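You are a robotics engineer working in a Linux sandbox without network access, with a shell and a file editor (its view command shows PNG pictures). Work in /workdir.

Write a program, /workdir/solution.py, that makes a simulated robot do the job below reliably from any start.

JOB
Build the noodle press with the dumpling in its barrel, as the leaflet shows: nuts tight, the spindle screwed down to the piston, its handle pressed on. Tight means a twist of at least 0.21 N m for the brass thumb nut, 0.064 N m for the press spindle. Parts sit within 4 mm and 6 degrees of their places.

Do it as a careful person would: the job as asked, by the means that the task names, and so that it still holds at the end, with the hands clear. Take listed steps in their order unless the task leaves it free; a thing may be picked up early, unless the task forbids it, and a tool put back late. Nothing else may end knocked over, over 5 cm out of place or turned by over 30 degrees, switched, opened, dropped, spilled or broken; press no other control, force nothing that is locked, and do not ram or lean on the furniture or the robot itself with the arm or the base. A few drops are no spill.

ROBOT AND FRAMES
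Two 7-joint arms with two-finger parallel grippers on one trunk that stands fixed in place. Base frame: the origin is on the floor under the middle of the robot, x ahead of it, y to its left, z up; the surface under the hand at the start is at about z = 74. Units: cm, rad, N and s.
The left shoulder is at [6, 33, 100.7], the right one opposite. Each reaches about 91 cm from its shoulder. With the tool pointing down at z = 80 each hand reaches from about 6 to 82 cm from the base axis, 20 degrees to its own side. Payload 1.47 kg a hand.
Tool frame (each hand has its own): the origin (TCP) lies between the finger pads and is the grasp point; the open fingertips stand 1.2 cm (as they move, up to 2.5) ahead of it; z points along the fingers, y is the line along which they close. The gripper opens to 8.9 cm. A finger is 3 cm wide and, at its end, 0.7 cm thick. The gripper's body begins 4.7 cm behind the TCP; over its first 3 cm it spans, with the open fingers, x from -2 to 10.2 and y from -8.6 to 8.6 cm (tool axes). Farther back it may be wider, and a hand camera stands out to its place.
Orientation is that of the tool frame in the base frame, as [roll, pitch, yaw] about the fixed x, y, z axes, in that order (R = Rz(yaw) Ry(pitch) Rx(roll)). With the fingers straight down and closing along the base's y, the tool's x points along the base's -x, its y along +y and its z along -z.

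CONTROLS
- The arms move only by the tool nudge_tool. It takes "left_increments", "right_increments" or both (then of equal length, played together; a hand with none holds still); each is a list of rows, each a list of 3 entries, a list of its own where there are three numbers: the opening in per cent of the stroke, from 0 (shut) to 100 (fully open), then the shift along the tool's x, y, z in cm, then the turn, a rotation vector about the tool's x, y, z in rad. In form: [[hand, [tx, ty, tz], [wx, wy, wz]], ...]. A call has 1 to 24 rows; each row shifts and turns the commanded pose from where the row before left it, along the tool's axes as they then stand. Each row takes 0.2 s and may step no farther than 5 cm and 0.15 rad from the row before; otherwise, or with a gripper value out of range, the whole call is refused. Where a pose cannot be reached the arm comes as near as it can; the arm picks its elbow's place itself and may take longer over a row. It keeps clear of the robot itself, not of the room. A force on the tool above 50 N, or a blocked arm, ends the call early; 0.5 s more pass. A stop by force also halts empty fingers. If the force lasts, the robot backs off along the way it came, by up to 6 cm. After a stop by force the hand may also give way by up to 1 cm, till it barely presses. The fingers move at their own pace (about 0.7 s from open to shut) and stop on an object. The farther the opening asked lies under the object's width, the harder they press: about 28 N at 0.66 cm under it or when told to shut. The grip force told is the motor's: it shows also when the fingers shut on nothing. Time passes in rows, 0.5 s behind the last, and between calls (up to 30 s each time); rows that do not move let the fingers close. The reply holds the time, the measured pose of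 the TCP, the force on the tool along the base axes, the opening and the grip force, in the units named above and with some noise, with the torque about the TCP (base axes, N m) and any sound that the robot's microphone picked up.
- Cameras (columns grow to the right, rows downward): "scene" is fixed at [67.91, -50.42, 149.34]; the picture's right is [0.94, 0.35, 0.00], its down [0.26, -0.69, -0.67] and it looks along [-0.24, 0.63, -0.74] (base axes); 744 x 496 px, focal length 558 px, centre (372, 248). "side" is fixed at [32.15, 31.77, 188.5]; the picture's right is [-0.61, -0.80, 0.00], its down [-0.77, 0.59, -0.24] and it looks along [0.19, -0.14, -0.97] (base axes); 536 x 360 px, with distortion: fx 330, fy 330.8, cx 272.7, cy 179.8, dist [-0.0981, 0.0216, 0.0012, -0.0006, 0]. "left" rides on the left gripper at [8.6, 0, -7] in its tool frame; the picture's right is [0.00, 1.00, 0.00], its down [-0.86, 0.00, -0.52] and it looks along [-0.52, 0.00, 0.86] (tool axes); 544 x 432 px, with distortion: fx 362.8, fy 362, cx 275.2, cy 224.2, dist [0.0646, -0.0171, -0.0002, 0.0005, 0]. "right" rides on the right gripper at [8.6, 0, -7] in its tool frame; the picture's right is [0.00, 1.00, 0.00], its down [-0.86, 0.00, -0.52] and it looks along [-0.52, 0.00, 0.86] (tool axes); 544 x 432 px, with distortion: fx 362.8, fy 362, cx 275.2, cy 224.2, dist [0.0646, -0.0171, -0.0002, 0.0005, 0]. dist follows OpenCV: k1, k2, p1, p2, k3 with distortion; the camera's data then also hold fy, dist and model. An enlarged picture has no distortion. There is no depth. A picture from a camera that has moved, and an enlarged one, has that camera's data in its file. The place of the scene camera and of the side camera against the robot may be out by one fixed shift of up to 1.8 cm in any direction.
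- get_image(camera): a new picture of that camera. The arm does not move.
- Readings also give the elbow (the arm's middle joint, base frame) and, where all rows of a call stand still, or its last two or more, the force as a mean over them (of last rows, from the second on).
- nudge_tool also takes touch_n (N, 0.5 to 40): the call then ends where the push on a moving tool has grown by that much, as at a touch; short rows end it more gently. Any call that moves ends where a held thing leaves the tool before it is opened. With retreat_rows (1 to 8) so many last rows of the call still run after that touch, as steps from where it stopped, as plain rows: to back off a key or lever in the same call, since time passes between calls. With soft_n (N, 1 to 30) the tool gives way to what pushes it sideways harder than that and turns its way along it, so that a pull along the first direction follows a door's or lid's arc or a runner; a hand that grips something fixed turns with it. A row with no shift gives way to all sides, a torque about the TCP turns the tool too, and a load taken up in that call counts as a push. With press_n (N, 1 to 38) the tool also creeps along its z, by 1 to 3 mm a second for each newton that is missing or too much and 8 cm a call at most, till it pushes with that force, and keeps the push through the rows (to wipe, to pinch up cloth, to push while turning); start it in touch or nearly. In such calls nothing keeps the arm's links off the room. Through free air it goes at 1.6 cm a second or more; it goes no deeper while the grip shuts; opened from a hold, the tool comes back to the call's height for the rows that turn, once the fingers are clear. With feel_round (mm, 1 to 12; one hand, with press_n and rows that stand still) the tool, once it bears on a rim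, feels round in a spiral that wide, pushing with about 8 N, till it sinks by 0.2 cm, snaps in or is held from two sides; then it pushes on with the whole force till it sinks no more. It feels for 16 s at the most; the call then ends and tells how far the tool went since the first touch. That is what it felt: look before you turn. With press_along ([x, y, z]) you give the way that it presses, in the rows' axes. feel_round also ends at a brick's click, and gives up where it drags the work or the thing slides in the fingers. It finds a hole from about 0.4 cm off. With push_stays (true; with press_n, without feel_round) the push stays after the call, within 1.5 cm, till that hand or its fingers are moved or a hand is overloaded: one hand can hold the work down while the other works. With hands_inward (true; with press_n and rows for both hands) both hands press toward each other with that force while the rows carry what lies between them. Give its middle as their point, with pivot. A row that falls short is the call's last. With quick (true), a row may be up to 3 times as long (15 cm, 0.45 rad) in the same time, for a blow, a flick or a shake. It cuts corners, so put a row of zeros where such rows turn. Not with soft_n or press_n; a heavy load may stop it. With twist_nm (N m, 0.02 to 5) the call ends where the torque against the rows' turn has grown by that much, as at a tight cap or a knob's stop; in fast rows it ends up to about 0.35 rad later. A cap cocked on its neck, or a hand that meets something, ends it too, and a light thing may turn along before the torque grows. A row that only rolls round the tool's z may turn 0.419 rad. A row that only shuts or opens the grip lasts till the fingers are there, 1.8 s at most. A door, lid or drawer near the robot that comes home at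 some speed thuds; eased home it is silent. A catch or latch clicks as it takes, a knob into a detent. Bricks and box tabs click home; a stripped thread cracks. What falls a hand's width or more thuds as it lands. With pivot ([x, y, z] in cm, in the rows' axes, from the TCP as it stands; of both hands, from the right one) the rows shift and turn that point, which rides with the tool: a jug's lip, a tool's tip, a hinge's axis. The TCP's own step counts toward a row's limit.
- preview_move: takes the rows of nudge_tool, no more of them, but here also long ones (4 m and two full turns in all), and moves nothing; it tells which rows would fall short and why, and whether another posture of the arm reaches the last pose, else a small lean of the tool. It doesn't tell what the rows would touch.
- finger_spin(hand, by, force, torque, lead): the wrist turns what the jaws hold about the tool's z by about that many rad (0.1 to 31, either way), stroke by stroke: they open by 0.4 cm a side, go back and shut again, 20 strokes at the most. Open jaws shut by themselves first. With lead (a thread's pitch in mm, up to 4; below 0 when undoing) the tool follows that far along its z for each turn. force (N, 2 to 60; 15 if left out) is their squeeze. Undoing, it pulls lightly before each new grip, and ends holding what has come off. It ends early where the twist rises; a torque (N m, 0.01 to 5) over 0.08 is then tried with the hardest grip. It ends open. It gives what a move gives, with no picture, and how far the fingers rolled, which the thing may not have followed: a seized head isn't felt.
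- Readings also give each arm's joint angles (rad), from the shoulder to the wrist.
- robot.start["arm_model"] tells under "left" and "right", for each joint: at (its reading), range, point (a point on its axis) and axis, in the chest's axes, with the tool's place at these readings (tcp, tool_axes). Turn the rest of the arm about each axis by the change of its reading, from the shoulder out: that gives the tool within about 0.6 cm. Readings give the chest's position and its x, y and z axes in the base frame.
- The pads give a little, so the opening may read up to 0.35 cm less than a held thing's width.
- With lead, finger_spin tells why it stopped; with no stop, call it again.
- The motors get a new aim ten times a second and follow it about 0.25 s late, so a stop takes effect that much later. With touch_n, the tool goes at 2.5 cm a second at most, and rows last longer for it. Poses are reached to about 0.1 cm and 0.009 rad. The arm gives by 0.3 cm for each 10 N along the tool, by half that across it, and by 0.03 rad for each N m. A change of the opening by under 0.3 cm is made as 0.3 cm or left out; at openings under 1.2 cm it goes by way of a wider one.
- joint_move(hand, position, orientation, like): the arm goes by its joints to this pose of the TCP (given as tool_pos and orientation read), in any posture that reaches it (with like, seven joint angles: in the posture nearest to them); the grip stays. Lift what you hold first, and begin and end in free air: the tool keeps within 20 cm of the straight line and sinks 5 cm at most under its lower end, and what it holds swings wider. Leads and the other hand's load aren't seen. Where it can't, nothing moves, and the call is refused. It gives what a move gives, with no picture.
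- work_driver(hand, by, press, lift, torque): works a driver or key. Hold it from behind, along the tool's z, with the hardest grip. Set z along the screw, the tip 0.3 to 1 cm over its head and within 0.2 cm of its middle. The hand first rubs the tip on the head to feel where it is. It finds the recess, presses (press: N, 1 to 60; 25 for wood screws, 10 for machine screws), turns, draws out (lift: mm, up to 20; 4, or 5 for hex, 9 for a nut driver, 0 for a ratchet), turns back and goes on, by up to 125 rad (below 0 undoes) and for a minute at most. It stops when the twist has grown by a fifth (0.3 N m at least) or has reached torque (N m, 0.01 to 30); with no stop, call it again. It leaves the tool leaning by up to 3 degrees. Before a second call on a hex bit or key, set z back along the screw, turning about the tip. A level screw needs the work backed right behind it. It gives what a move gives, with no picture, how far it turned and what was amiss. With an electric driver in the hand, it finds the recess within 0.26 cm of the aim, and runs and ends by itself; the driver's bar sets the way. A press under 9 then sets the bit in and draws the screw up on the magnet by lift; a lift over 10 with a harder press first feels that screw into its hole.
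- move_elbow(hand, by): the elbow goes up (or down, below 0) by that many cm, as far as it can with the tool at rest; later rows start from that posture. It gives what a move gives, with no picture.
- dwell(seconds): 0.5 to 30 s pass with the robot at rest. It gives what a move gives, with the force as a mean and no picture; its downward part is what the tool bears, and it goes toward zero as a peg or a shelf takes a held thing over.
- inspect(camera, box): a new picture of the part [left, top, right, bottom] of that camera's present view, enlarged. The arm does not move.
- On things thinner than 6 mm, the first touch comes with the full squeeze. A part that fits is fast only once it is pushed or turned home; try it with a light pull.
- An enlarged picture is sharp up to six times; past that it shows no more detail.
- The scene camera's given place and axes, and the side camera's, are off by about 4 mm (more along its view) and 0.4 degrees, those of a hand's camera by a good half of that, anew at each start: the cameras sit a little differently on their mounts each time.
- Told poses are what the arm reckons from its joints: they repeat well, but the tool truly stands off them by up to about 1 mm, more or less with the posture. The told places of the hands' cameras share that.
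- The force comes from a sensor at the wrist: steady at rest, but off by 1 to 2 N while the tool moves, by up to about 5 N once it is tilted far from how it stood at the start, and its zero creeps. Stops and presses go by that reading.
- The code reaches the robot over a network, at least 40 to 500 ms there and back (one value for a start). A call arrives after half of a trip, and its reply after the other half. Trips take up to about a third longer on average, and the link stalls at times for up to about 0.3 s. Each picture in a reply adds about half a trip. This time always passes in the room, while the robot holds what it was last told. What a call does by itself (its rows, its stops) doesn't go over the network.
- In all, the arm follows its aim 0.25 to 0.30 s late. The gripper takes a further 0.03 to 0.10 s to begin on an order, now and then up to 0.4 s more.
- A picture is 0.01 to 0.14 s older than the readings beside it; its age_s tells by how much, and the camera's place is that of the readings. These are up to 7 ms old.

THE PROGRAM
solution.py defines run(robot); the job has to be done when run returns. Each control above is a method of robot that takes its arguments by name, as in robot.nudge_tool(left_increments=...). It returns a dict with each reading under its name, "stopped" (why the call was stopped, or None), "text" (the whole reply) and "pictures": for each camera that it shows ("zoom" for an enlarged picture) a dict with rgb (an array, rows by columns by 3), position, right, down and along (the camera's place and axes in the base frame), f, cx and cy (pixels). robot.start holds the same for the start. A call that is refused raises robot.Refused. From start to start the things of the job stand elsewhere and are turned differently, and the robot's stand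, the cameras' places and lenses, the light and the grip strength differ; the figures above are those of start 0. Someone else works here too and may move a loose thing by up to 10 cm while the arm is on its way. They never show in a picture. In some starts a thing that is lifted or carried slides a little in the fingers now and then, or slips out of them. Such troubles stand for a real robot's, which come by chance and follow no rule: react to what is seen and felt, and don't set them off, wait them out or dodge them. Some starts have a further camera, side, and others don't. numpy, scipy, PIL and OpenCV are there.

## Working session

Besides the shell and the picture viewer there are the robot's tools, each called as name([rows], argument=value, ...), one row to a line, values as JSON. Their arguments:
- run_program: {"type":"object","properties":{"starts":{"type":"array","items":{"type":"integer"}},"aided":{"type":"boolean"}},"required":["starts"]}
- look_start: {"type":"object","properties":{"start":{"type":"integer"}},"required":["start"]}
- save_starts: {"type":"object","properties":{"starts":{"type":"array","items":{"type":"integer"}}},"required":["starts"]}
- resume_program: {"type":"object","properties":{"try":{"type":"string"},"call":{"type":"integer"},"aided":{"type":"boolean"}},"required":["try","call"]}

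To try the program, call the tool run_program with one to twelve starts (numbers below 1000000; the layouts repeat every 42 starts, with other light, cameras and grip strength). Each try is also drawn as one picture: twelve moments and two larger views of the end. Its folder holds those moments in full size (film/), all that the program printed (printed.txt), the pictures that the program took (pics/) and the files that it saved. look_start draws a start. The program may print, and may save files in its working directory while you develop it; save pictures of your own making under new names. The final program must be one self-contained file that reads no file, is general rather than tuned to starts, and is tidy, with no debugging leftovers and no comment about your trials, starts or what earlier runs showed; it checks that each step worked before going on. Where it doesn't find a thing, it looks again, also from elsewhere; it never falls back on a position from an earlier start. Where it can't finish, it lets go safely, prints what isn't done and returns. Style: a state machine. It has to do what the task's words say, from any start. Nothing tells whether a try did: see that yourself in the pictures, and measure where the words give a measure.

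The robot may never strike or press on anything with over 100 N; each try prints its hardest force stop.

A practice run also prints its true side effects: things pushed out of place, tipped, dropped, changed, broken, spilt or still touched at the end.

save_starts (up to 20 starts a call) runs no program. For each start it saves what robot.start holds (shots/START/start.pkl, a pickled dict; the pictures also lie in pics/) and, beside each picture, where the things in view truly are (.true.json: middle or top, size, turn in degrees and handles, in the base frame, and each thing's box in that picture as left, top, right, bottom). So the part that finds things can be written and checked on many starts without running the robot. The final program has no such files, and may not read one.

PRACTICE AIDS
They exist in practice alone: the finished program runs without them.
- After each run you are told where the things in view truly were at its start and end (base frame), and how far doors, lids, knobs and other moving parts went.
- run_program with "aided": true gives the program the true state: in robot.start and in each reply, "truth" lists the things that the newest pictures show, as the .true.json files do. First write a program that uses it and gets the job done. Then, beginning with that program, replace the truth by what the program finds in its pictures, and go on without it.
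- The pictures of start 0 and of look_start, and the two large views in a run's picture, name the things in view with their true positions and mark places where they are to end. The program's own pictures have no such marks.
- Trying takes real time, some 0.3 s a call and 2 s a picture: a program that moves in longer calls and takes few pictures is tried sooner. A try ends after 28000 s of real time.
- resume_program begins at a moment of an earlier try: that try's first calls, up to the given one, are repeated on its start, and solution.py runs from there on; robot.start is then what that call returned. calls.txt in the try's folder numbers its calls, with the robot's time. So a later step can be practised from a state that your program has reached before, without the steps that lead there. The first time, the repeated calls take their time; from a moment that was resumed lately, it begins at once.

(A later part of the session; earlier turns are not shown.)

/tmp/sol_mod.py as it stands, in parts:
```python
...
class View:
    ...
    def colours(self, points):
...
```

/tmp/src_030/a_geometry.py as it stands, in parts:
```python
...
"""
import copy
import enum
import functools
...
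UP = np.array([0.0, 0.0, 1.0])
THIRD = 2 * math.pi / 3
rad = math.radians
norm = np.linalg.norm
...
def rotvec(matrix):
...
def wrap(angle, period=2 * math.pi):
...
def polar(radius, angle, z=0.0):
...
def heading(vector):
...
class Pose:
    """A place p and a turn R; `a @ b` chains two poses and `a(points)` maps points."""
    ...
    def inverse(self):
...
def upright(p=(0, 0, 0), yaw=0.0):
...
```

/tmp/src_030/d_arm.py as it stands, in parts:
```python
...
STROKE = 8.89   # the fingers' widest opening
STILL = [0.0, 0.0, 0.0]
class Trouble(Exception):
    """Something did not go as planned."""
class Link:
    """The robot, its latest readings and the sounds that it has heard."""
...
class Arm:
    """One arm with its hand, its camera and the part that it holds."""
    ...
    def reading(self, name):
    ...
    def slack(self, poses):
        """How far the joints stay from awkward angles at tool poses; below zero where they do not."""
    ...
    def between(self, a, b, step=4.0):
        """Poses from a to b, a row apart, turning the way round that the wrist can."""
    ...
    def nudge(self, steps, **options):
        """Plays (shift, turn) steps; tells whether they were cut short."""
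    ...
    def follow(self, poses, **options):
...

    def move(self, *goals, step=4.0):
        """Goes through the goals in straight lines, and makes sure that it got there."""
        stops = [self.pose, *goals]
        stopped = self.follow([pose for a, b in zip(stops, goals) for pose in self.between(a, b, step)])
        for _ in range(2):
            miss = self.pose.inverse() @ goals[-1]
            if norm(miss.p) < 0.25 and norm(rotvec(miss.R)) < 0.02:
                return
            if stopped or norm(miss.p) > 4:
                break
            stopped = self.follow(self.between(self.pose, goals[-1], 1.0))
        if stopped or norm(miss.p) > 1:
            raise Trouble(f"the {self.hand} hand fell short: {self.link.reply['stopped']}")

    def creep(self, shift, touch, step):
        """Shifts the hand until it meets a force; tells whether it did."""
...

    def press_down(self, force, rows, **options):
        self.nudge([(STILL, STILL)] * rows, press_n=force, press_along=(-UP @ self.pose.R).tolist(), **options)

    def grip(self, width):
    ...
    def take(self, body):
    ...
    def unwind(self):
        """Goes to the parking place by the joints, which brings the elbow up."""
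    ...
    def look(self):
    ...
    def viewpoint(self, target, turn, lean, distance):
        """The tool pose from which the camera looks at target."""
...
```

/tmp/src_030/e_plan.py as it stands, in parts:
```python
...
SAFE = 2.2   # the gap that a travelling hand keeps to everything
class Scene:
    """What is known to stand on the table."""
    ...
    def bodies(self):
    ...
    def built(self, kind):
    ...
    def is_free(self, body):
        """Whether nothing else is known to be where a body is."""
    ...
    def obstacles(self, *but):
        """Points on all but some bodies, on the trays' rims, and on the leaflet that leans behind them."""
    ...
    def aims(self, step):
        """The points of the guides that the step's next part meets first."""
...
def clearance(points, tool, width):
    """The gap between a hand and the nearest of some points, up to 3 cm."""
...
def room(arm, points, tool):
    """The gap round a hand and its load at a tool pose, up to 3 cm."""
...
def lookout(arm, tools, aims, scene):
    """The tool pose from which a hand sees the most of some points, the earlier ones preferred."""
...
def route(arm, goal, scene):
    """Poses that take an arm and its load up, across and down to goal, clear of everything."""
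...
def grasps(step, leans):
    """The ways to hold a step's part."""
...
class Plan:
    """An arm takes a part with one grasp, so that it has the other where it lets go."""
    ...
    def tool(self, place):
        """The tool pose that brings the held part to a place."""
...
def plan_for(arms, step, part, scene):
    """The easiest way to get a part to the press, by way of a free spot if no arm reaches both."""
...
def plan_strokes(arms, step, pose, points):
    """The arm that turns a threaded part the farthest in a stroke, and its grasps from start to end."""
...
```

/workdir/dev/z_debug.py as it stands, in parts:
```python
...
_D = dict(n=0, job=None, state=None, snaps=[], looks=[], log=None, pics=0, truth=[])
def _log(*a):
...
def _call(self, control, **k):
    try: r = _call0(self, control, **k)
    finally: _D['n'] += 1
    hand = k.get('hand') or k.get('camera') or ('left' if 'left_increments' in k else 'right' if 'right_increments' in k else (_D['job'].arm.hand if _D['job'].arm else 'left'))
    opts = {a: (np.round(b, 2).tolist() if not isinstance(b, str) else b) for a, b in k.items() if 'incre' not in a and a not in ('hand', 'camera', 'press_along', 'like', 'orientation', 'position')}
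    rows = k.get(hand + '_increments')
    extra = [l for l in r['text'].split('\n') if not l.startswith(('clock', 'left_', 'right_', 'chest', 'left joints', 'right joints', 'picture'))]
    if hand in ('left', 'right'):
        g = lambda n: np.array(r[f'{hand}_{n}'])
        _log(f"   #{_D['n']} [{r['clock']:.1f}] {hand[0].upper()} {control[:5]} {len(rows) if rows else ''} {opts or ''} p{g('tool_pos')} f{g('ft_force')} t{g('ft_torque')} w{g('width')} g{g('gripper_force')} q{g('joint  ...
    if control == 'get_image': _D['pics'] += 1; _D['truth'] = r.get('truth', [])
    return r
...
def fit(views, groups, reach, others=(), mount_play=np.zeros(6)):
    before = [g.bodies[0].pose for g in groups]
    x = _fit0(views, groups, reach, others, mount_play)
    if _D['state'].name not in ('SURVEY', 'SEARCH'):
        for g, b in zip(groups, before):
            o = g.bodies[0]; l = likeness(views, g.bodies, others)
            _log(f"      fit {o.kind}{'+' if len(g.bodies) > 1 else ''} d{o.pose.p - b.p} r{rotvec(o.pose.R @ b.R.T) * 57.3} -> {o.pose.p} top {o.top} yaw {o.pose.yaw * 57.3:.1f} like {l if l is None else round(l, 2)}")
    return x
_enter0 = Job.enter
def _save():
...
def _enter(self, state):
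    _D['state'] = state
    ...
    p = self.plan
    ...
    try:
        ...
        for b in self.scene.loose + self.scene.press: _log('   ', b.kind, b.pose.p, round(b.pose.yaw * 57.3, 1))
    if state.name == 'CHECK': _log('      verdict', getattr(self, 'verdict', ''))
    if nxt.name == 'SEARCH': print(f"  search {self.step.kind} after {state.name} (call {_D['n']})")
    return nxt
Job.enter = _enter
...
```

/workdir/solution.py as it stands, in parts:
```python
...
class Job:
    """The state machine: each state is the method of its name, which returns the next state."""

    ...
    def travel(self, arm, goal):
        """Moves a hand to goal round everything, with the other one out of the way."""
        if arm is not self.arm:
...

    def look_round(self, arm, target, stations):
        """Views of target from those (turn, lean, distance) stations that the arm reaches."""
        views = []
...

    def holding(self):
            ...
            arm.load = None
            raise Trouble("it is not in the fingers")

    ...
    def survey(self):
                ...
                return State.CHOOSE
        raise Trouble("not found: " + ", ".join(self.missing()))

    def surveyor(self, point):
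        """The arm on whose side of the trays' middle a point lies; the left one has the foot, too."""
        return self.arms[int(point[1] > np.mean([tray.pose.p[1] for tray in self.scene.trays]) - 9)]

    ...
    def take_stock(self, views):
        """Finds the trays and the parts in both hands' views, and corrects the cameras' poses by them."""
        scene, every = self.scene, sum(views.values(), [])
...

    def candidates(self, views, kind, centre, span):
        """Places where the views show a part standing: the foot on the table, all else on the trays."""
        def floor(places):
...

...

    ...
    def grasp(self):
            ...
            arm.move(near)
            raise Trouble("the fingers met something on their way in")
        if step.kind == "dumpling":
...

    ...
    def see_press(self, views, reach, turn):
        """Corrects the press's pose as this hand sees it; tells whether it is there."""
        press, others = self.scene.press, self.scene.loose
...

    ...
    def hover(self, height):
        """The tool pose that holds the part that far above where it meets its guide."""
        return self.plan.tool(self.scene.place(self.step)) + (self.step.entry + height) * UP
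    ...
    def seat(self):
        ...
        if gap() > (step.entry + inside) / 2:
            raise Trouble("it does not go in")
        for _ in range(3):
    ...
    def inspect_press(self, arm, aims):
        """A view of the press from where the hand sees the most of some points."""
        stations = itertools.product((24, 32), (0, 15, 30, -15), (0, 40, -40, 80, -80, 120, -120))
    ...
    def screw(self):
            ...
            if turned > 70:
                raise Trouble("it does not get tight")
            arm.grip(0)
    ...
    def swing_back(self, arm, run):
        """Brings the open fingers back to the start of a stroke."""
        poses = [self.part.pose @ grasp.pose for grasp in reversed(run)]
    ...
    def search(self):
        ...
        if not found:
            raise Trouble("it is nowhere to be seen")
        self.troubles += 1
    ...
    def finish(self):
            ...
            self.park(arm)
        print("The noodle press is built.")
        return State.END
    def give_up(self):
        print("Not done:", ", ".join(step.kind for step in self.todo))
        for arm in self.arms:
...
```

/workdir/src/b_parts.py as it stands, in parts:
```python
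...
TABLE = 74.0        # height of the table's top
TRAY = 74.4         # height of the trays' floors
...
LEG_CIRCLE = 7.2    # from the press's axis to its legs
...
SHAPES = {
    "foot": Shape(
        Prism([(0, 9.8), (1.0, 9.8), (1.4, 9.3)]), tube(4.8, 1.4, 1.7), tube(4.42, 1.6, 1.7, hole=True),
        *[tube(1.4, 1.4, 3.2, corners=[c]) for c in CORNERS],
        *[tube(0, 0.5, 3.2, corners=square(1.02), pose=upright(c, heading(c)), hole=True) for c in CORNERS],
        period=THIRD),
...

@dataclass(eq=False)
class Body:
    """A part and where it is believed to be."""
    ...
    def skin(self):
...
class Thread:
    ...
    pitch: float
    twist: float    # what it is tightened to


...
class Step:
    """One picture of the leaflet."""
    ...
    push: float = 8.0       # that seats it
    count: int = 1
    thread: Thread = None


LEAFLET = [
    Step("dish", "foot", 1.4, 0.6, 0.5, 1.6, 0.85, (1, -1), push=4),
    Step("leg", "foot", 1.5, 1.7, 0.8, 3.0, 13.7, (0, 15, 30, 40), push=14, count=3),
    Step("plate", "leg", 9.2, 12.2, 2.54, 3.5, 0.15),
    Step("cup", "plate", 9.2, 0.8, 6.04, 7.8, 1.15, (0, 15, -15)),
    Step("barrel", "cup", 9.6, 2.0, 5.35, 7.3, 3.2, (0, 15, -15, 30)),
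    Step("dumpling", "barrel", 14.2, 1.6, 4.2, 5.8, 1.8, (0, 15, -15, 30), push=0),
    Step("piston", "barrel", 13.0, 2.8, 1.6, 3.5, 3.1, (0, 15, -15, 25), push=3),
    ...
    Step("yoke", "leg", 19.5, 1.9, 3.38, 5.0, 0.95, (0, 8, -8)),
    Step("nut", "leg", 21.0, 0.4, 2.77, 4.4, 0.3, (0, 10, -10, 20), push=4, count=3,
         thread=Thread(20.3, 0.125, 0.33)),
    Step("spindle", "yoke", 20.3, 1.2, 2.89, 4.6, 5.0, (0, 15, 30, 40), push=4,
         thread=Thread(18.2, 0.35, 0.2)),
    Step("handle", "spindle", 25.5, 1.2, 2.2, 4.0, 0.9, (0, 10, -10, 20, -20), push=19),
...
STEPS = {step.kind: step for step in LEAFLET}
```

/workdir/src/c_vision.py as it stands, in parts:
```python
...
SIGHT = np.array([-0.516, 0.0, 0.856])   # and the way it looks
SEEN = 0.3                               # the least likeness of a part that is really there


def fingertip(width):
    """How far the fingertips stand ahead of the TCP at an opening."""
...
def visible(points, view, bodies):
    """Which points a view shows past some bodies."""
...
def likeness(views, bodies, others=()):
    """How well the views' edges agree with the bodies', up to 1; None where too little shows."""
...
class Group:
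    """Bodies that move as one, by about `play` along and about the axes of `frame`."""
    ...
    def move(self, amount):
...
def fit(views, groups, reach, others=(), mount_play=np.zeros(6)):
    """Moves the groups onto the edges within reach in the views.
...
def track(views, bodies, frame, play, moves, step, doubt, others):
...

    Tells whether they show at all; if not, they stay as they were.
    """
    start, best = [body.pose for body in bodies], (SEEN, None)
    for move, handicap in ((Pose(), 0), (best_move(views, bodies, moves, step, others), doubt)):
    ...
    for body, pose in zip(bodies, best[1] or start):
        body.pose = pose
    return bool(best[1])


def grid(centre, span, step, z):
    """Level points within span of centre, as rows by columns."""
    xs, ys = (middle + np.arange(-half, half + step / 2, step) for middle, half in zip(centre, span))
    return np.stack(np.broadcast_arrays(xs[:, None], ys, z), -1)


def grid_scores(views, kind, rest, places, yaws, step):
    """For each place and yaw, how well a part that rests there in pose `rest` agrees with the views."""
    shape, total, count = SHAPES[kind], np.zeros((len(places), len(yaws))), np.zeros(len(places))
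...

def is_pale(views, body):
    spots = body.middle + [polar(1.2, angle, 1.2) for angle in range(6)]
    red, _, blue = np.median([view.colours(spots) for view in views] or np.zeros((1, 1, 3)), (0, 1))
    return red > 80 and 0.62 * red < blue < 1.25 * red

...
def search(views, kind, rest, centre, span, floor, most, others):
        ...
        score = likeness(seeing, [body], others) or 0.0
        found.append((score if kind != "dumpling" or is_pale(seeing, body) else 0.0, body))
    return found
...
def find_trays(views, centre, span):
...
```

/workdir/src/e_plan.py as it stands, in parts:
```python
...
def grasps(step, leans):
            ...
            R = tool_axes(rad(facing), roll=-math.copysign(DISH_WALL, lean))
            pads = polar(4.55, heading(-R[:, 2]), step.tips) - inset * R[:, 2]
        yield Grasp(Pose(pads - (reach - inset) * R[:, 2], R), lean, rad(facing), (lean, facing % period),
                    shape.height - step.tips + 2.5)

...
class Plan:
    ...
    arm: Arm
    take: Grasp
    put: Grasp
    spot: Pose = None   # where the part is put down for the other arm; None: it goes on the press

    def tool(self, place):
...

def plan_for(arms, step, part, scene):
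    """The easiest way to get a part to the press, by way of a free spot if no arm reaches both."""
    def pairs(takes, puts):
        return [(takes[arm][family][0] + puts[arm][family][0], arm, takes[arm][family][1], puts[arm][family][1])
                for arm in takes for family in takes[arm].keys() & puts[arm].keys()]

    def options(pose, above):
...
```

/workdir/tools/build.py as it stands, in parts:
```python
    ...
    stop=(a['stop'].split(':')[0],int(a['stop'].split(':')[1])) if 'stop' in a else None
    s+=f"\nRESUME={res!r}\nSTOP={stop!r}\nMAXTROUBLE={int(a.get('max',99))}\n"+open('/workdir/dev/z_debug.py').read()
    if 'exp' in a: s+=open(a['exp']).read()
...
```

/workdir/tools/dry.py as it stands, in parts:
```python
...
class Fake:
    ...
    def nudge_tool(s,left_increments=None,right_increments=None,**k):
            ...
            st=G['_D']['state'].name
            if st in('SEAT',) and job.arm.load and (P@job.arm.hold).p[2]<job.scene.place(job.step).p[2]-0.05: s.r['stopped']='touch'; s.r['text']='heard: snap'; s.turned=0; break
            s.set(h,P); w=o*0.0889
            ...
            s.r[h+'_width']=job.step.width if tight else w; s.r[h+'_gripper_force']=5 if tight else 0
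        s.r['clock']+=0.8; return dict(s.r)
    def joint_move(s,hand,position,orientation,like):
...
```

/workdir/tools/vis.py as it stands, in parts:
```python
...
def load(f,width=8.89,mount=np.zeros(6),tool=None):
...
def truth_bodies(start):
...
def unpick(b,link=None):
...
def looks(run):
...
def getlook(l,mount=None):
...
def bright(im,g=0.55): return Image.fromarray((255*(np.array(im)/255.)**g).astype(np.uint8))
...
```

```bash
cd /workdir && python3 - <<'E'
p='src/a_geometry.py'; s=open(p).read()
s=s.replace("import copy\n","import contextlib\nimport copy\n")
open(p,'w').write(s)

p='src/b_parts.py'; s=open(p).read()
s=s.replace('''    twist: float    # what it is tightened to
''','''    tight: float    # the least twist that it has to take
''')
s=s.replace('''    thread: Thread = None
''','''    thread: Thread = None
    probes: tuple = ()      # flat spots beside its place, on which its lower end can be felt
''')
s=s.replace('Step("dish", "foot", 1.4, 0.6, 0.5, 1.6, 0.85,','Step("dish", "foot", 1.4, 0.6, 0.5, 1.6, 1.06,')
s=s.replace('''(0, 15, 30, 40), push=14, count=3),''','''(0, 15, 30, 40), push=14, count=3,
         probes=((0, 3, -0.1), (0, -3, -0.1))),''')
s=s.replace('Step("nut", "leg", 21.0, 0.4,','Step("nut", "leg", 21.04, 0.4,').replace('Thread(20.3, 0.125, 0.33)','Thread(20.3, 0.125, 0.21)')
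s=s.replace('Step("spindle", "yoke", 20.3, 1.2,','Step("spindle", "yoke", 20.35, 1.15,').replace('thread=Thread(18.2, 0.35, 0.2)),','thread=Thread(18.2, 0.35, 0.064), probes=[polar(3.2, k * THIRD, -0.05) for k in range(3)]),')
open(p,'w').write(s)

p='src/c_vision.py'; s=open(p).read()
s=s.replace('''    Tells whether they show at all; if not, they stay as they were.''','''    Returns their likeness; where they do not show that is zero, and they stay as they were.''')
s=s.replace('''        body.pose = pose
    return bool(best[1])
''','''        body.pose = pose
    return best[0] if best[1] else 0.0


def follow_sliding(views, bodies, step, count, others):
    """Tracks bodies that may have slid on their support, by up to count steps each way."""
    frame, shape = upright(bodies[0].pose.p), bodies[0].shape
    shifts, turn = np.arange(-count, count + 1) * step, step / LEG_CIRCLE * bool(shape.period)
    moves = [frame @ upright([x, y, 0], yaw) @ frame.inverse()
             for x, y, yaw in itertools.product(shifts, shifts, np.unique(np.arange(-3, 4) * turn))]
    return track(views, bodies, frame, [2 * step, 2 * step, 0, 0, 0, turn / 3], moves, step, 0.02, others)
''')
open(p,'w').write(s)

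p='src/d_arm.py'; s=open(p).read()
s=s.replace('''    def move(self, *goals, step=4.0):''','''    def move(self, *goals, step=4.0, **options):''')
s=s.replace('''for pose in self.between(a, b, step)])
        for _''','''for pose in self.between(a, b, step)], **options)
        for _''')
s=s.replace('''    def press_down(self, force, rows, **options):
        self.nudge([(STILL, STILL)] * rows, press_n=force, press_along=(-UP @ self.pose.R).tolist(), **options)
''','''    def press_down(self, force):
        self.nudge([(STILL, STILL)] * 12, press_n=force, press_along=(-UP @ self.pose.R).tolist())
''')
open(p,'w').write(s)

p='src/e_plan.py'; s=open(p).read()
s=s.replace("polar(4.55, heading","polar(4.26, heading")
s=s.replace('''    take: Grasp
    put: Grasp
    spot: Pose = None   # where the part is put down for the other arm; None: it goes on the press
''','''    take: Grasp
    put: Grasp
    spot: Pose = None   # where the part is put down; None: it goes on the press
''')
s=s.replace('''def plan_for(arms, step, part, scene):
    """The easiest way to get a part to the press, by way of a free spot if no arm reaches both."""
    def pairs(takes, puts):
        return [(takes[arm][family][0] + puts[arm][family][0], arm, takes[arm][family][1], puts[arm][family][1])
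                for arm in takes for family in takes[arm].keys() & puts[arm].keys()]
''','''def plan_for(arms, step, part, scene, failed):
    """The easiest way to get a part to the press, by way of a free spot if no arm reaches both."""
    def pairs(takes, puts):
        return [(takes[arm][family][0] + puts[arm][family][0]
                 + 0.4 * sum(plan.arm is arm and plan.take.family == family for plan in failed),
                 arm, takes[arm][family][1], puts[arm][family][1])
                for arm in takes for family in takes[arm].keys() & puts[arm].keys()]
''')
open(p,'w').write(s)
E
cat > src/f_job.py <<'E'


# ----------------------------------------------------------------------------- the job

MOUNT_PLAY = np.array([0.3, 0.3, 0.3, 0.006, 0.006, 0.006])
IN_HOLDERS = ("leg", "spindle")
PATIENCE = 7    # troubles with one part before the job is given up


class State(enum.Enum):
    SURVEY = enum.auto()        # find the trays and all parts
    CHOOSE = enum.auto()        # pick the next part, the hand and the grasp
    REACH = enum.auto()         # bring the hand up to the part
    GRASP = enum.auto()         # take it and lift it
    PUT_DOWN = enum.auto()      # stand it on a tray, to be taken anew
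    ALIGN = enum.auto()         # carry it to the press and line it up
    SEAT = enum.auto()          # lower it into its place
    RELEASE = enum.auto()       # let go and draw back
    CHECK = enum.auto()         # see that it sits where it should
    SCREW = enum.auto()         # turn it tight
    PRESS = enum.auto()         # press it on from above
    RECOVER = enum.auto()       # get clear after trouble
    SEARCH = enum.auto()        # find a part that is not where it was
    FIND_PRESS = enum.auto()    # find the press where it has been moved
    GAUGE = enum.auto()         # feel how far a long part has slid in the fingers
    FINISH = enum.auto()
    GIVE_UP = enum.auto()
    END = enum.auto()


class Job:
    """The state machine: each state is the method of its name, which returns the next state."""

    def __init__(self, robot):
        self.link = Link(robot)
        self.arms = [Arm(self.link, hand) for hand in ("right", "left")]
        self.arm = None         # the one at work; the other is parked
        self.scene = Scene()
        self.todo = [step for step in LEAFLET for _ in range(step.count)]
        self.part = self.plan = None
        self.origin = None      # where the held part was taken
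        self.failed = []        # the plans that ran into trouble with this part, once for each trouble

    @property
    def step(self):
        return self.todo[0]

    def run(self, state=State.SURVEY):
        while state is not State.END:
            try:
                state = self.enter(state)
            except Trouble as trouble:
                print(f"{self.step.kind if self.todo else 'at the end'}: {trouble}")
                self.failed.append(self.plan)
                if state in (State.FINISH, State.GIVE_UP):
                    state = State.END
                elif state is State.SURVEY or len(self.failed) > PATIENCE + 1:
                    state = State.GIVE_UP
                else:
                    state = State.RECOVER

    def enter(self, state):
        return getattr(self, state.name.lower())()

    # ------------------------------------------------------------------ moving and looking

    def park(self, arm):
        if norm(arm.pose.p - arm.parking.p) > 2:
            arm.move(*route(arm, arm.parking, self.scene))

    def travel(self, arm, goal, **options):
        """Moves a hand to goal round everything, with the other one out of the way."""
        if arm is not self.arm:
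            if self.arm:
                self.park(self.arm)
            self.arm = arm
        if abs(arm.reading("joint angles")[2]) > 0.9 and not arm.load and norm(goal.p - arm.pose.p) > 15:
            self.park(arm)
            arm.unwind()
        arm.move(*route(arm, goal, self.scene), **options)

    def look_round(self, arm, target, stations):
        """Views of target from those (turn, lean, distance) stations that the arm reaches."""
        views = []
        for station in stations:
            pose = arm.viewpoint(target, *station)
            if arm.slack([pose])[0] > 0 and room(arm, self.scene.obstacles(arm.load), pose) > SAFE:
                self.travel(arm, pose)
                views.append(arm.look())
        return views

    def see_press(self, views):
        """Corrects the press's pose as this hand sees it; tells whether it is there."""
        return follow_sliding(views, self.scene.press, 0.2, 5, self.scene.loose) > 0

    # ------------------------------------------------------------------------------ survey

    def survey(self):
        views = {arm: [arm.last_view] for arm in self.arms}
        for arm in self.arms:
            arm.unwind()
        for arm, y in zip(self.arms + self.arms[1:], (-20, 20, 58)):
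            views[arm] += self.look_round(arm, np.array([52, y, TRAY]), [(0, 22, 44)])
        rounds = [[(95, 0, 45), (-95, 0, 45), (0, 30, 40)], [(50, 15, 41), (-50, 15, 41), (140, 0, 45)]]
        for stations in rounds:
            trays = find_trays(sum(views.values(), []), (54, 18), (40, 76))
            for arm in self.arms if trays else ():
                tray = min(trays, key=lambda tray: abs(tray.pose.p[1] - 40 * arm.side))
                views[arm] += self.look_round(arm, tray.pose(TRAY * UP), stations)
            self.take_stock(views)
            if not self.missing():
                return State.CHOOSE
        raise Trouble("not found: " + ", ".join(self.missing()))

    def surveyor(self, point):
        """The arm on whose side of the trays' middle a point lies; the left one has the foot, too."""
        return self.arms[int(point[1] > np.mean([tray.pose.p[1] for tray in self.scene.trays]) - 9)]

    def missing(self):
        found = [body.kind for body in self.scene.bodies]
        return [kind for kind, count in [("foot", 1)] + [(step.kind, step.count) for step in LEAFLET]
                if found.count(kind) < count]

    def take_stock(self, views):
        """Finds the trays and the parts in both hands' views, and corrects the cameras' poses by them."""
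        scene, every = self.scene, sum(views.values(), [])
        scene.loose, scene.press, scene.holders = [], [], []
        for kinds, reach in ((("foot", "dish", "plate", "cup", "barrel", "dumpling", "piston", "yoke", "nut"), 0.7),
                             (("leg", "sleeve", "spindle", "handle"), 0.3)):
            scene.trays = find_trays(every, (54, 18), (40, 76))
            if not scene.trays:
                return
            found = [each for kind in kinds for each in self.candidates(every, kind, (54, 18), (34, 70))]
            for score, body in sorted(found, key=lambda each: -each[0]):
                if score > FAINT and body.kind in self.missing() and scene.is_free(body):
                    (scene.press if body.kind == "foot" else scene.loose).append(body)
            for arm in self.arms:
                own = [Group([body], [0.5, 0.5, 0, 0, 0, 0.05 * bool(body.shape.period)])
                       for body in scene.bodies if self.surveyor(body.pose.p) is arm]
                arm.mount = fit(views[arm], own, reach, scene.bodies, MOUNT_PLAY)
        for body in scene.press:
            body.pose = upright(body.pose.p, wrap(body.pose.yaw, THIRD))
        for body in scene.loose:
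            if body.kind in (*IN_HOLDERS, "sleeve"):
                scene.holders.append(Body("holder", upright([*body.pose.p[:2], TRAY])))

    def candidates(self, views, kind, centre, span, anywhere=False):
        """Places where the views show a part standing: the foot on the table, all else on the trays."""
        def floor(places):
            depth = self.scene.depth(places)
            on_tray = np.where((depth > 1) & (kind != "foot"), TRAY + 0.1 * (kind in IN_HOLDERS), np.nan)
            return np.where(depth < (-5 if kind == "foot" else -1 if anywhere else -math.inf), TABLE, on_tray)

        most = 4 + (STEPS[kind].count if kind in STEPS else -2)
        found = search(views, kind, Pose(), centre, span, floor, most, self.scene.bodies)
        for _, body in found if kind in IN_HOLDERS else ():
            body.pose = upright(body.pose.p, max(self.scene.trays, key=lambda tray: tray.depth(body.pose.p)).pose.yaw)
        return found

    # --------------------------------------------------------------------- fetching a part

    def choose(self):
        if not self.todo:
            return State.FINISH
        if self.part not in self.scene.loose:
            self.part = min((body for body in self.scene.loose if body.kind == self.step.kind),
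                            key=lambda body: norm(body.pose.p - self.scene.press[0].pose.p))
        self.plan = plan_for(self.arms, self.step, self.part, self.scene, list(filter(None, self.failed)))
        return State.REACH

    def reach(self):
        arm, part, scene = self.plan.arm, self.part, self.scene
        arm.grip(self.step.opening)
        for height, step in ((3, 0.3), (0, 0.15)):
            self.travel(arm, self.plan.take.near(part.pose) + height * UP)
            seen = follow_sliding([arm.look()], [part], step, 4, scene.loose + scene.press)
            if seen <= (FAINT if part.kind in IN_HOLDERS else CLEAR):
                raise Trouble("it is not where it was")
        return State.GRASP

    def come_in(self, grasp):
        """Brings the open fingers round the part, feeling for anything in their way."""
        arm, near, goal = self.arm, grasp.near(self.part.pose), self.part.pose @ grasp.pose
        arm.follow([near, *arm.between(near, goal, 0.5)], touch_n=7)
        if norm(arm.pose.p - goal.p) > 0.3:
            raise Trouble("the fingers met something on their way in")

    def is_held(self):
        """Whether the part is between the fingers."""
        return (abs(self.arm.width - self.step.width) < 0.3 + 0.15 * self.step.width
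                and self.arm.reading("gripper_force") > 0.55)

    def check_hold(self):
        if not self.is_held():
            raise Trouble("it is not in the fingers")

    def grasp(self):
        arm, self.origin = self.arm, self.part.pose
        self.come_in(self.plan.take)
        for width in self.step.squeeze:
            arm.grip(width)
        self.check_hold()
        arm.take(self.part)
        arm.hold.p[1] = self.plan.take.pose.inverse().p[1]
        arm.move(arm.pose + 3.5 * UP, step=0.8)
        self.check_hold()
        return State.PUT_DOWN if self.plan.spot else State.ALIGN

    def see_load(self):
        """Takes a view, and corrects the held part's pose by it: it may have slid down or along the pads."""
        self.check_hold()
        arm, view = self.arm, self.arm.look()
        along = polar(1, heading(arm.pose.R[:, 1]) + math.pi / 2)
        slides = [Pose(shift * along) for shift in np.arange(-1.6, 1.7, 0.2)]
        slides += [Pose(-shift * UP) for shift in np.arange(0.2, 2.7, 0.15) if not self.step.probes]
        play = [0.2, 0.1, 0.1, 0.03, 0.02, 0.003] if self.step.kind == "dish" else [0.2, 0.05, 0.03, 0.003, 0.02, 0.003]
        track([view], [arm.load], arm.pose, play, slides, 0.2, 0.1, self.scene.press)
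        arm.take(arm.load)
        return view

    def put_down(self):
        spot = self.plan.spot
        self.travel(self.arm, self.plan.tool(spot) + 4.5 * UP)
        self.see_load()
        self.arm.move(self.plan.tool(spot) + 3.1 * UP)
        self.arm.creep(-3.6 * UP, 5, 0.15)
        self.let_go()
        self.part.pose = upright([*self.part.pose.p[:2], spot.p[2]], self.part.pose.yaw)
        return State.CHOOSE

    def let_go(self):
        """Opens the fingers and draws them back along their axis."""
        arm = self.arm
        arm.load = None
        arm.grip(self.step.opening)
        arm.follow(arm.between(arm.pose, arm.pose @ Pose(-self.step.back * UP), 1.5))

    # ---------------------------------------------------------------------- building it in

    def gap(self):
        """How far the part is above its place."""
        return self.part.pose.p[2] - self.scene.place(self.step).p[2]

    def hover(self, height, aside=Pose()):
        """The tool pose that holds the part that far above where it meets its guide."""
        return self.plan.tool(self.scene.place(self.step) @ aside) + (self.step.entry + height) * UP

    def lower(self, gap, touch, pace):
        """Lowers the held part to that gap, or until it meets that force."""
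        if self.gap() > gap:
            self.arm.creep((gap - self.gap()) * UP, touch, pace)
        self.check_hold()

    def see_place(self, view):
        """Corrects the poses of the press and of the part's guides; tells whether the press is there."""
        if not self.see_press([view]):
            return False
        guides, frame = self.scene.guides(self.step), upright(self.scene.press[0].pose.p)
        if guides[0].kind != "foot":
            fit([view], [Group(guides, [0.05, 0.05, 0, 0, 0, 0.002], frame)], 0.25, self.scene.bodies)
        return True

    def align(self):
        arm, scene, hover = self.arm, self.scene, self.hover(3.5)
        shifts = sorted(itertools.product((0, -3), (0, 3, -3, 6, -6), (0, 3)), key=norm)
        tools = [hover + (hover.R @ [x, y, 0] * [1, 1, 0] + z * UP) for x, y, z in shifts]
        self.travel(arm, lookout(arm, tools, scene.aims(self.step), scene) or hover)
        if not self.see_place(self.see_load()):
            return State.FIND_PRESS
        self.travel(arm, self.hover(0.9), step=0.4, touch_n=7)
        view = self.see_load()
        if visible(scene.aims(self.step), view, scene.bodies).mean() > 0.2 and not self.see_place(view):
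            raise Trouble("the press does not show")
        return State.SEAT

    def seat(self):
        arm, step = self.arm, self.step
        inside = max(step.entry - 0.9, 0)
        tries = [Pose(), *(Pose(polar(0.16, k * math.pi / 3)) for k in (0, 3, 1, 4, 2, 5))]
        if step.kind in ("leg", "plate", "yoke"):
            tries += [upright(yaw=side * (0.07 if step.kind == "leg" else 0.02)) for side in (1, -1)]
        self.link.heard.clear()
        for aside in tries:
            if not arm.follow([self.hover(1.1, aside), self.hover(0.5, aside)], touch_n=7):
                self.lower(inside - 0.1, 5, 0.1)
            self.check_hold()
            if self.gap() < (step.entry + inside) / 2:
                break
        else:
            raise Trouble("it does not go in")
        for _ in range(3):
            if self.gap() > 1:
                self.lower(0.7, 10, 0.5)
        for _ in range(2):
            self.lower(-0.6 - step.push / 30 if step.push else 0, step.push or 4, 0.1)
            if self.gap() < 0.25:
                break
        if not -0.45 < self.gap() < min(max(step.entry - 0.9, 0.45), 2.6):
            raise Trouble("it does not come to rest in its place")
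        return State.RELEASE

    def release(self):
        scene, part = self.scene, self.part
        self.let_go()
        part.pose = scene.place(self.step)
        if part.kind == "dumpling":
            part.pose.p[2] = scene.built("barrel")[0].pose.p[2]
        scene.loose.remove(part)
        scene.press.append(part)
        return State.CHECK

    def inspect_press(self, aims):
        """A view of the press from where the hand sees the most of some points."""
        arm, stations = self.arm, itertools.product((24, 32), (0, 15, 30, -15), (0, 40, -40, 80, -80, 120, -120))
        tools = [arm.viewpoint(aims.mean(0), turn, lean, distance) for distance, lean, turn in stations]
        tools.sort(key=lambda tool: norm(tool.p - arm.pose.p) + 10 * abs(arm.turn(tool) - arm.turn(arm.pose)))
        if tool := lookout(arm, tools, aims, self.scene):
            self.travel(arm, tool)
        return arm.look()

    def check(self):
        part, scene = self.part, self.scene
        crown = part.skin[part.shape.skin[:, 2] > part.shape.height - 0.1] + 0.1 * UP
        views = [self.arm.look(), self.inspect_press(np.r_[crown, *[[leg.top + UP] * 4 for leg in scene.built("leg")]])]
        if not self.see_press(views):
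            return State.FIND_PRESS
        found, others = Body(part.kind, part.pose), [body for body in scene.bodies if body is not part]
        fit(views, [Group([found], [0.3, 0.3, 0.3, 0.04, 0.04, 0])], 0.5, others)
        seen = max(likeness([view], [found], others) or 0 for view in views) > 0.36
        seen = seen and (part.kind != "dumpling" or is_pale(views[1:], found))
        off = found.middle - part.middle
        snapped = part.kind == "handle" and "snap" in self.link.heard
        if not seen or not snapped and (norm(off[:2]) > 0.33 or abs(off[2]) > 0.55 or found.pose.tilt > 0.09):
            scene.press.remove(part)
            scene.loose.append(part)
            part.pose = upright(found.pose.p, found.pose.yaw)
            raise Trouble("it is not in its place")
        if self.step.thread:
            return State.SCREW
        return State.PRESS if part.kind == "handle" and not snapped else self.done()

    def done(self):
        self.todo.pop(0)
        self.failed = []
        return State.CHOOSE

    # ------------------------------------------------------------------------ making it fast

    def screw(self):
        part, step, thread = self.part, self.step, self.step.thread
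        arm, run = plan_strokes(self.arms, step, part.pose, self.scene.obstacles(part))
        arm.grip(step.opening)
        self.travel(arm, run[0].near(part.pose))
        if not self.see_press([arm.look()]):
            return State.FIND_PRESS
        self.come_in(run[0])
        home = self.scene.press[0].pose.p[2] + thread.home
        turned, stopped, tight = 0.0, False, False
        while not tight:
            if turned > 70:
                raise Trouble("it does not get tight")
            idle = arm.reading("ft_torque")[2]
            arm.grip(0)
            self.check_hold()
            before = arm.turn(arm.pose)
            if stopped:
                stopped, tight = False, self.withstands(idle + thread.tight + 0.07)
            else:
                stopped = self.stroke(run, part.pose.p[2] - home < 1.2 * thread.pitch)
            angle = before - arm.turn(arm.pose)
            turned += angle
            part.pose.p[2] = max(home, part.pose.p[2] - angle * thread.pitch / (2 * math.pi))
            if not tight:
                arm.grip(step.opening)
                self.swing_back(run)
        if part.pose.p[2] - home > 0.4 * (step.seat - thread.home):
            raise Trouble("it jams before it is down")
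        self.let_go()
        part.pose.p[2] = home
        return self.done()

    def stroke(self, run, slowly):
        """Turns the held part clockwise as far as the wrist goes; tells whether the twist stopped it."""
        arm, thread, span = self.arm, self.step.thread, rad(15) * (len(run) - 1)
        sink, twist = -(0.1 + span * thread.pitch / (4 * math.pi)) * UP, thread.tight + 0.13
        if run[0].lean:
            poses = [self.part.pose @ grasp.pose + sink for grasp in run]
            return arm.follow([pose for a, b in zip([arm.pose, *poses], poses) for pose in arm.between(a, b)],
                              twist_nm=twist)
        count = math.ceil(span / (0.13 if slowly else 0.3))
        arm.nudge([(sink @ arm.pose.R, STILL)])
        return arm.nudge([(STILL, span / count * UP)] * count, twist_nm=twist)

    def withstands(self, twist):
        """Turns the held part on by small steps; tells whether the twist, read at rest, gets that high."""
        arm, axis = self.arm, upright(self.part.pose.p)
        step = arm.pose.inverse() @ axis @ upright(yaw=-0.1) @ axis.inverse() @ arm.pose
        for _ in range(9):
            arm.nudge([(step.p, rotvec(step.R))])
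            if arm.reading("ft_torque")[2] >= twist:
                return True
        return False

    def swing_back(self, run):
        """Brings the open fingers back to the start of a stroke."""
        arm, poses = self.arm, [self.part.pose @ grasp.pose for grasp in reversed(run)]
        if run[0].lean:
            arm.move(*[pose for pose in poses[:-1] if arm.turn(pose) > arm.turn(arm.pose)], poses[-1])
        else:
            angle = arm.turn(poses[-1]) - arm.turn(arm.pose)
            count = max(1, math.ceil(angle / 0.4))
            arm.nudge([(STILL, -angle / count * UP)] * count)
            arm.follow([poses[-1]])

    def press(self):
        """Presses on the handle's hub with the shut fingers until it snaps on."""
        arm, tools = self.arm, [self.part.pose @ grasp.pose for grasp in grasps(self.step, (0, 10, -10, 20, -20))]
        tools = [Pose(self.part.top + 1.5 * UP - fingertip(0) * tool.R[:, 2], tool.R) for tool in tools]
        arm.grip(0)
        self.travel(arm, next((tool for tool, slack in zip(tools, arm.slack(tools)) if slack > 0), tools[0]))
        if arm.creep(-2.3 * UP, 6, 0.1):
            for force in (22, 30, 38):
                if "snap" not in self.link.heard:
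                    arm.press_down(force)
        arm.move(arm.pose + 4 * UP)
        arm.grip(self.step.opening)
        if "snap" not in self.link.heard:
            raise Trouble("it does not snap on")
        return State.CHECK

    # ----------------------------------------------------------------------------- trouble

    def recover(self):
        arm, part, step, scene = self.arm, self.part, self.step, self.scene
        over = arm.load and norm((part.pose.p - scene.place(step).p)[:2]) < 1.5
        if arm.load and self.is_held():
            if over and self.gap() < step.entry + 3:
                arm.move(arm.pose + (step.entry + 3.5 - self.gap()) * UP, step=0.8)
            if len(self.failed) > PATIENCE:
                return State.GIVE_UP
            if not step.probes and self.failed.count(self.plan) > 1:
                self.plan = Plan(arm, self.plan.take, self.plan.take, self.origin)
            return State.PUT_DOWN if self.plan.spot else State.GAUGE if step.probes and over else State.ALIGN
        if over:
            return State.RELEASE
        arm.load = None
        if clearance(scene.obstacles(), arm.pose, arm.width) < SAFE:
            self.let_go()
        if len(self.failed) > PATIENCE:
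            return State.GIVE_UP
        return State.CHECK if part in scene.press else State.SEARCH

    def search(self):
        """Looks round where the part was last, then round the trays and the press."""
        part, scene = self.part, self.scene
        for target, span in [(part.pose.p, 16), *[(each.pose.p, 26) for each in scene.trays + scene.press[:1]]]:
            target = np.array([*target[:2], TRAY])
            arm = min(self.arms, key=lambda arm: norm(target - arm.shoulder))
            arm.grip(STROKE)
            views = self.look_round(arm, target, [(70, 10, 42), (-70, 10, 42), (0, 30, 40)])
            scene.loose.remove(part)
            found = self.candidates(views, part.kind, target, (span, span), anywhere=True)
            found = [each for each in found if each[0] > FAINT and scene.is_free(each[1])]
            scene.loose.append(part)
            if found:
                part.pose = max(found, key=lambda each: each[0])[1].pose
                return State.CHOOSE
        raise Trouble("it is nowhere to be seen")

    def find_press(self):
        scene = self.scene
        views = self.look_round(self.arm, scene.press[0].pose.p, [(0, 20, 48), (60, 10, 48), (-60, 10, 48)])
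        for step, count in ((0.8, 15), (0.4, 3)):
            follow_sliding(views, scene.press, step, count, scene.loose)
        raise Trouble("the press has been moved" if self.see_press(views) else "the press is nowhere to be seen")

    def gauge(self):
        arm, step, place = self.arm, self.step, self.scene.place(self.step)
        arm.hold = self.plan.take.pose.inverse()
        points, spots = self.scene.obstacles(arm.load), [place @ Pose(probe) for probe in step.probes]
        spot = max(spots, key=lambda spot: clearance(points, self.plan.tool(spot), arm.width))
        self.travel(arm, self.plan.tool(spot) + (step.entry + 3.5) * UP)
        if not arm.creep(-(step.entry + 4) * UP, 5, 0.12):
            raise Trouble("its lower end meets nothing")
        self.check_hold()
        arm.load.pose = arm.load.pose + (spot.p[2] - arm.load.pose.p[2]) * UP
        arm.take(arm.load)
        arm.move(arm.pose + (step.entry + 3.5) * UP)
        return State.ALIGN

    # ----------------------------------------------------------------------------- the end

    def finish(self):
        print("The noodle press is built.")
        for arm in self.arms:
            self.park(arm)
        return State.END

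    def give_up(self):
        print("Not done:", ", ".join(step.kind for step in self.todo))
        arm = self.arm
        if arm and arm.load:
            with contextlib.suppress(Trouble):
                self.travel(arm, self.origin @ arm.hold.inverse() + 4.5 * UP)
            arm.creep((TABLE - 0.5 - arm.load.pose.p[2]) * UP, 5, 0.2)
            self.let_go()
        for arm in self.arms:
            self.park(arm)
        return State.END


def run(robot):
    Job(robot).run()
E
python3 - <<'E'
p='/workdir/src/c_vision.py'; s=open(p).read()
s=s.replace("SEEN = 0.3                               # the least likeness of a part that is really there\n","FAINT, CLEAR = 0.27, 0.45                # the least likeness of a part that is there, and of one in plain view\n").replace("(SEEN, None)","(FAINT, None)")
open(p,'w').write(s)
p='/workdir/src/b_parts.py'; s=open(p).read()
s=s.replace('''    count: int = 1
''','''    squeeze: tuple = (0,)   # the openings asked as the fingers close
    count: int = 1
''')
s=s.replace('''on which its lower end can be felt
''','''on which its lower end can be felt

    @property
    def back(self):
        """How far along its axis the hand comes in on the part."""
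        return SHAPES[self.kind].height - self.tips + 2.5
''')
s=s.replace("(0, 15, -15, 30), push=0),","(0, 15, -15, 30), push=0, squeeze=(3.85, 3.53)),")
open(p,'w').write(s)
p='/workdir/src/e_plan.py'; s=open(p).read()
s=s.replace('''rad(facing), (lean, facing % period),
                    shape.height - step.tips + 2.5)''','''rad(facing), (lean, facing % period), step.back)''')
s=s.replace("@dataclass\nclass Plan:","@dataclass(eq=False)\nclass Plan:")
open(p,'w').write(s)
p='/workdir/dev/z_debug.py'; s=open(p).read()
s=s.replace("""    if _D['state'].name not in ('SURVEY', 'SEARCH'):""","""    if _D['state'].name not in ('SURVEY', 'SEARCH') and not _D.get('quiet'):""")
s=s.replace("_enter0 = Job.enter","""_track0 = track
def track(views, bodies, *a):
    b = bodies[0].pose; _D['quiet'] = True
    l = _track0(views, bodies, *a); _D['quiet'] = False; o = bodies[0]
    _log(f"      track {o.kind}{'+' if len(bodies) > 1 else ''} d{o.pose.p - b.p} r{rotvec(o.pose.R @ b.R.T) * 57.3} -> {o.pose.p} yaw {o.pose.yaw * 57.3:.1f} like {l:.2f}")
    if norm(o.pose.p - b.p) > 0.5: print(f"  jump {o.kind} {o.pose.p - b.p} in {_D['state'].name} (call {_D['n']})")
    return l
_enter0 = Job.enter""")
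s=s.replace("    if state.name == 'CHECK': _log('      verdict', getattr(self, 'verdict', ''))\n","")
s=s.replace("""    if nxt.name == 'SEARCH': print(f"  search {self.step.kind} after {state.name} (call {_D['n']})")\n""","""    if state.name == 'SEAT':
        _log(f'      gap {self.gap():.2f}')
        if _D['n'] - _D['snaps'][-1][0] > 5: print(f"  long seat {self.step.kind} (call {_D['n']})")
""")
open(p,'w').write(s)
E
python3 tools/build.py && sed -i -e "s/if st in('SEAT',) and job.arm.load/if st in('SEAT',) and 'touch_n' in k and job.arm.load/" -e "s/s.r\['clock'\]+=0.8; return dict(s.r)/s.r['clock']+=0.8; s.r[h+'_ft_torque']=[0,0,0.5*(s.turned>37 and s.r[h+'_gripper_force']>1)]; return dict(s.r)/" tools/dry.py && timeout 560 python3 tools/dry.py 0 25 2>&1 | tail -30
```

```text
1740 lines
start 0
The noodle press is built.
clock 1096.2000000000544 calls 631 left to do 0
start 25
  (call 210, CHECK)
dumpling: it is not in its place
  (call 243, CHECK)
dumpling: it is not in its place
  (call 276, CHECK)
dumpling: it is not in its place
  (call 309, CHECK)
dumpling: it is not in its place
  (call 344, CHECK)
dumpling: it is not in its place
  (call 376, CHECK)
dumpling: it is not in its place
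  (call 409, CHECK)
dumpling: it is not in its place
  (call 444, CHECK)
dumpling: it is not in its place
Not done: dumpling, piston, sleeve, sleeve, sleeve, yoke, nut, nut, nut, spindle, handle
clock 797.2000000000276 calls 445 left to do 11
```

```bash
cd /workdir && cat /tmp/stock.py | head -30; cat > /tmp/e.py <<'E'
import sys; sys.path.insert(0,'/workdir/tools')
from vis import *
for run in('030_start0','030_start7','030_start25','030_start3'):
    L=looks(run)
    for n,l in L.items():
        if l['state']=='CHECK':
            job=unpick(l['job'],None); k=job.todo[0].kind
            if k in('dumpling','barrel'):
                job,arm,v=getlook(l); b=Body('dumpling',job.scene.built('barrel')[0].pose); spots=b.middle+[polar(1.2,a,1.2) for a in range(6)]
                print(run,n,k,is_pale([v],b),np.median(v.colours(spots),0),likeness([v],[b],[x for x in job.scene.bodies if x.kind!='dumpling']))
E
python3 /tmp/e.py
cat > /tmp/s31.py <<'E'
import sys; sys.path.insert(0,'/workdir/tools')
from vis import *
for run in sys.argv[1:]:
    L=[l for l in looks(run).values() if l['state']=='SURVEY']
    job,_,_=getlook(L[0]); V={a:[] for a in job.arms}
    for l in L[:9]:
        v=getlook(l,np.zeros(6))[2]; V[[a for a in job.arms if a.hand==l['hand']][0]].append(v)
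    t=time.time(); job.take_stock(V); print(run,len(L),job.missing(),[t.half for t in job.scene.trays],round(time.time()-t))
    B=truth_bodies(int(run.split('start')[1]))
    print('  ',[round(float(min(norm(b.pose.p-t.pose.p) for t in B if t.kind==b.kind)),2) for b in job.scene.loose+job.scene.press if any(t.kind==b.kind for t in B)])
E
python3 /tmp/s31.py 030_start31 030_start0 030_start3 030_start13
```

```text
import sys; sys.path.insert(0,'/workdir/tools')
from plan42 import *
for run in sys.argv[1:]:
    n=int(run.split('start')[1]); job=Job(FakeRobot(n)); L,R=survey_views(run)
    views={job.arms[0]:[R[0],R[2],R[3],R[4]],job.arms[1]:[L[0],L[3],L[4],L[10]]}
    t=time.time(); job.take_stock(views); print(run,'time',round(time.time()-t,1),'missing',job.missing(),[a.mount.round(3) for a in job.arms])
    B=world(n); every=sum(views.values(),[])
    print(' '.join(f"{b.kind}:{likeness([v for v in every if v.shows(b.middle)],[b],job.scene.loose):.2f}/{min(norm((b.pose.p-t.pose.p)[:2]) for t in B if t.kind==b.kind):.2f}" for b in job.scene.loose+job.scene.press))
030_start0 177 barrel False [197.497 148.448  62.549] 0.07439064538084136
030_start0 179 barrel False [198.292 141.416  53.323] 0.17626705270813303
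030_start0 206 dumpling True [121.189 102.825  80.712] 0.5794907743332607
030_start0 208 dumpling True [183.76  173.753 160.736] 0.7341425263649118
030_start7 172 barrel False [67.505 42.943  8.168] 0.17083217224042094
030_start7 174 barrel False [115.098  77.576  26.358] -0.10352877044132089
030_start7 201 dumpling True [94.266 88.106 63.352] 0.8173803610533272
030_start7 203 dumpling True [141.909 138.797 131.908] 0.7702772946989257
030_start25 194 barrel False [108.661  58.588   2.049] -0.09758846545441324
030_start25 196 barrel False [161.337 117.488  48.06 ] 0.08427685145448366
030_start25 224 dumpling False [77.153 69.768 61.625] 0.860355448595747
030_start25 226 dumpling False [59.613 52.854 45.482] 0.844072572026967
030_start3 179 barrel False [167.463 131.649  47.514] 0.049562386014357564
030_start3 181 barrel False [181.491 140.989  59.174] 0.46797455126881365
030_start31 11 [] [array([16.8 , 19.35]), array([16.946, 19.446])] 21
   [0.2, 0.26, 0.25, 0.28, 0.1, 0.14, 0.09, 7.54, 0.12, 0.12, 0.07, 0.06, 0.04, 0.04, 0.03, 0.03, 0.22]
030_start0 9 [] [array([16.8 , 19.35]), array([16.992, 19.5  ])] 22
   [0.16, 0.14, 0.09, 0.11, 0.12, 0.19, 7.46, 0.11, 0.1, 0.09, 0.07, 0.07, 0.1, 0.03, 0.07, 0.04, 0.12]
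030_start3 9 [] [array([16.999, 19.557]), array([16.949, 19.489])] 21
   [0.07, 0.03, 0.28, 0.2, 0.22, 0.06, 0.13, 7.43, 0.18, 0.22, 0.06, 0.1, 0.14, 0.05, 0.13, 0.08, 0.25]
030_start13 9 [] [array([16.95, 19.35]), array([16.951, 19.455])] 23
   [0.03, 0.04, 0.11, 0.09, 0.17, 0.11, 7.5, 0.06, 0.09, 0.16, 0.1, 0.11, 0.09, 0.09, 0.1, 0.1, 0.07]
```

```bash
cd /workdir && python3 - <<'E'
p='src/c_vision.py'; s=open(p).read()
s=s.replace("def is_pale(views, body):\n",'def is_pale(views, body, brightness):\n    """Whether the top of a body shows whitish, and at least that bright."""\n').replace("return red > 80 and 0.62 * red < blue","return red > brightness and 0.6 * red < blue").replace("is_pale(seeing, body)","is_pale(seeing, body, 80)")
open(p,'w').write(s)
p='src/f_job.py'; s=open(p).read()
s=s.replace("is_pale(views[1:], found)","is_pale(views[1:], found, 20)")
open(p,'w').write(s)
E
python3 tools/build.py max=14
```

```text
1741 lines
```

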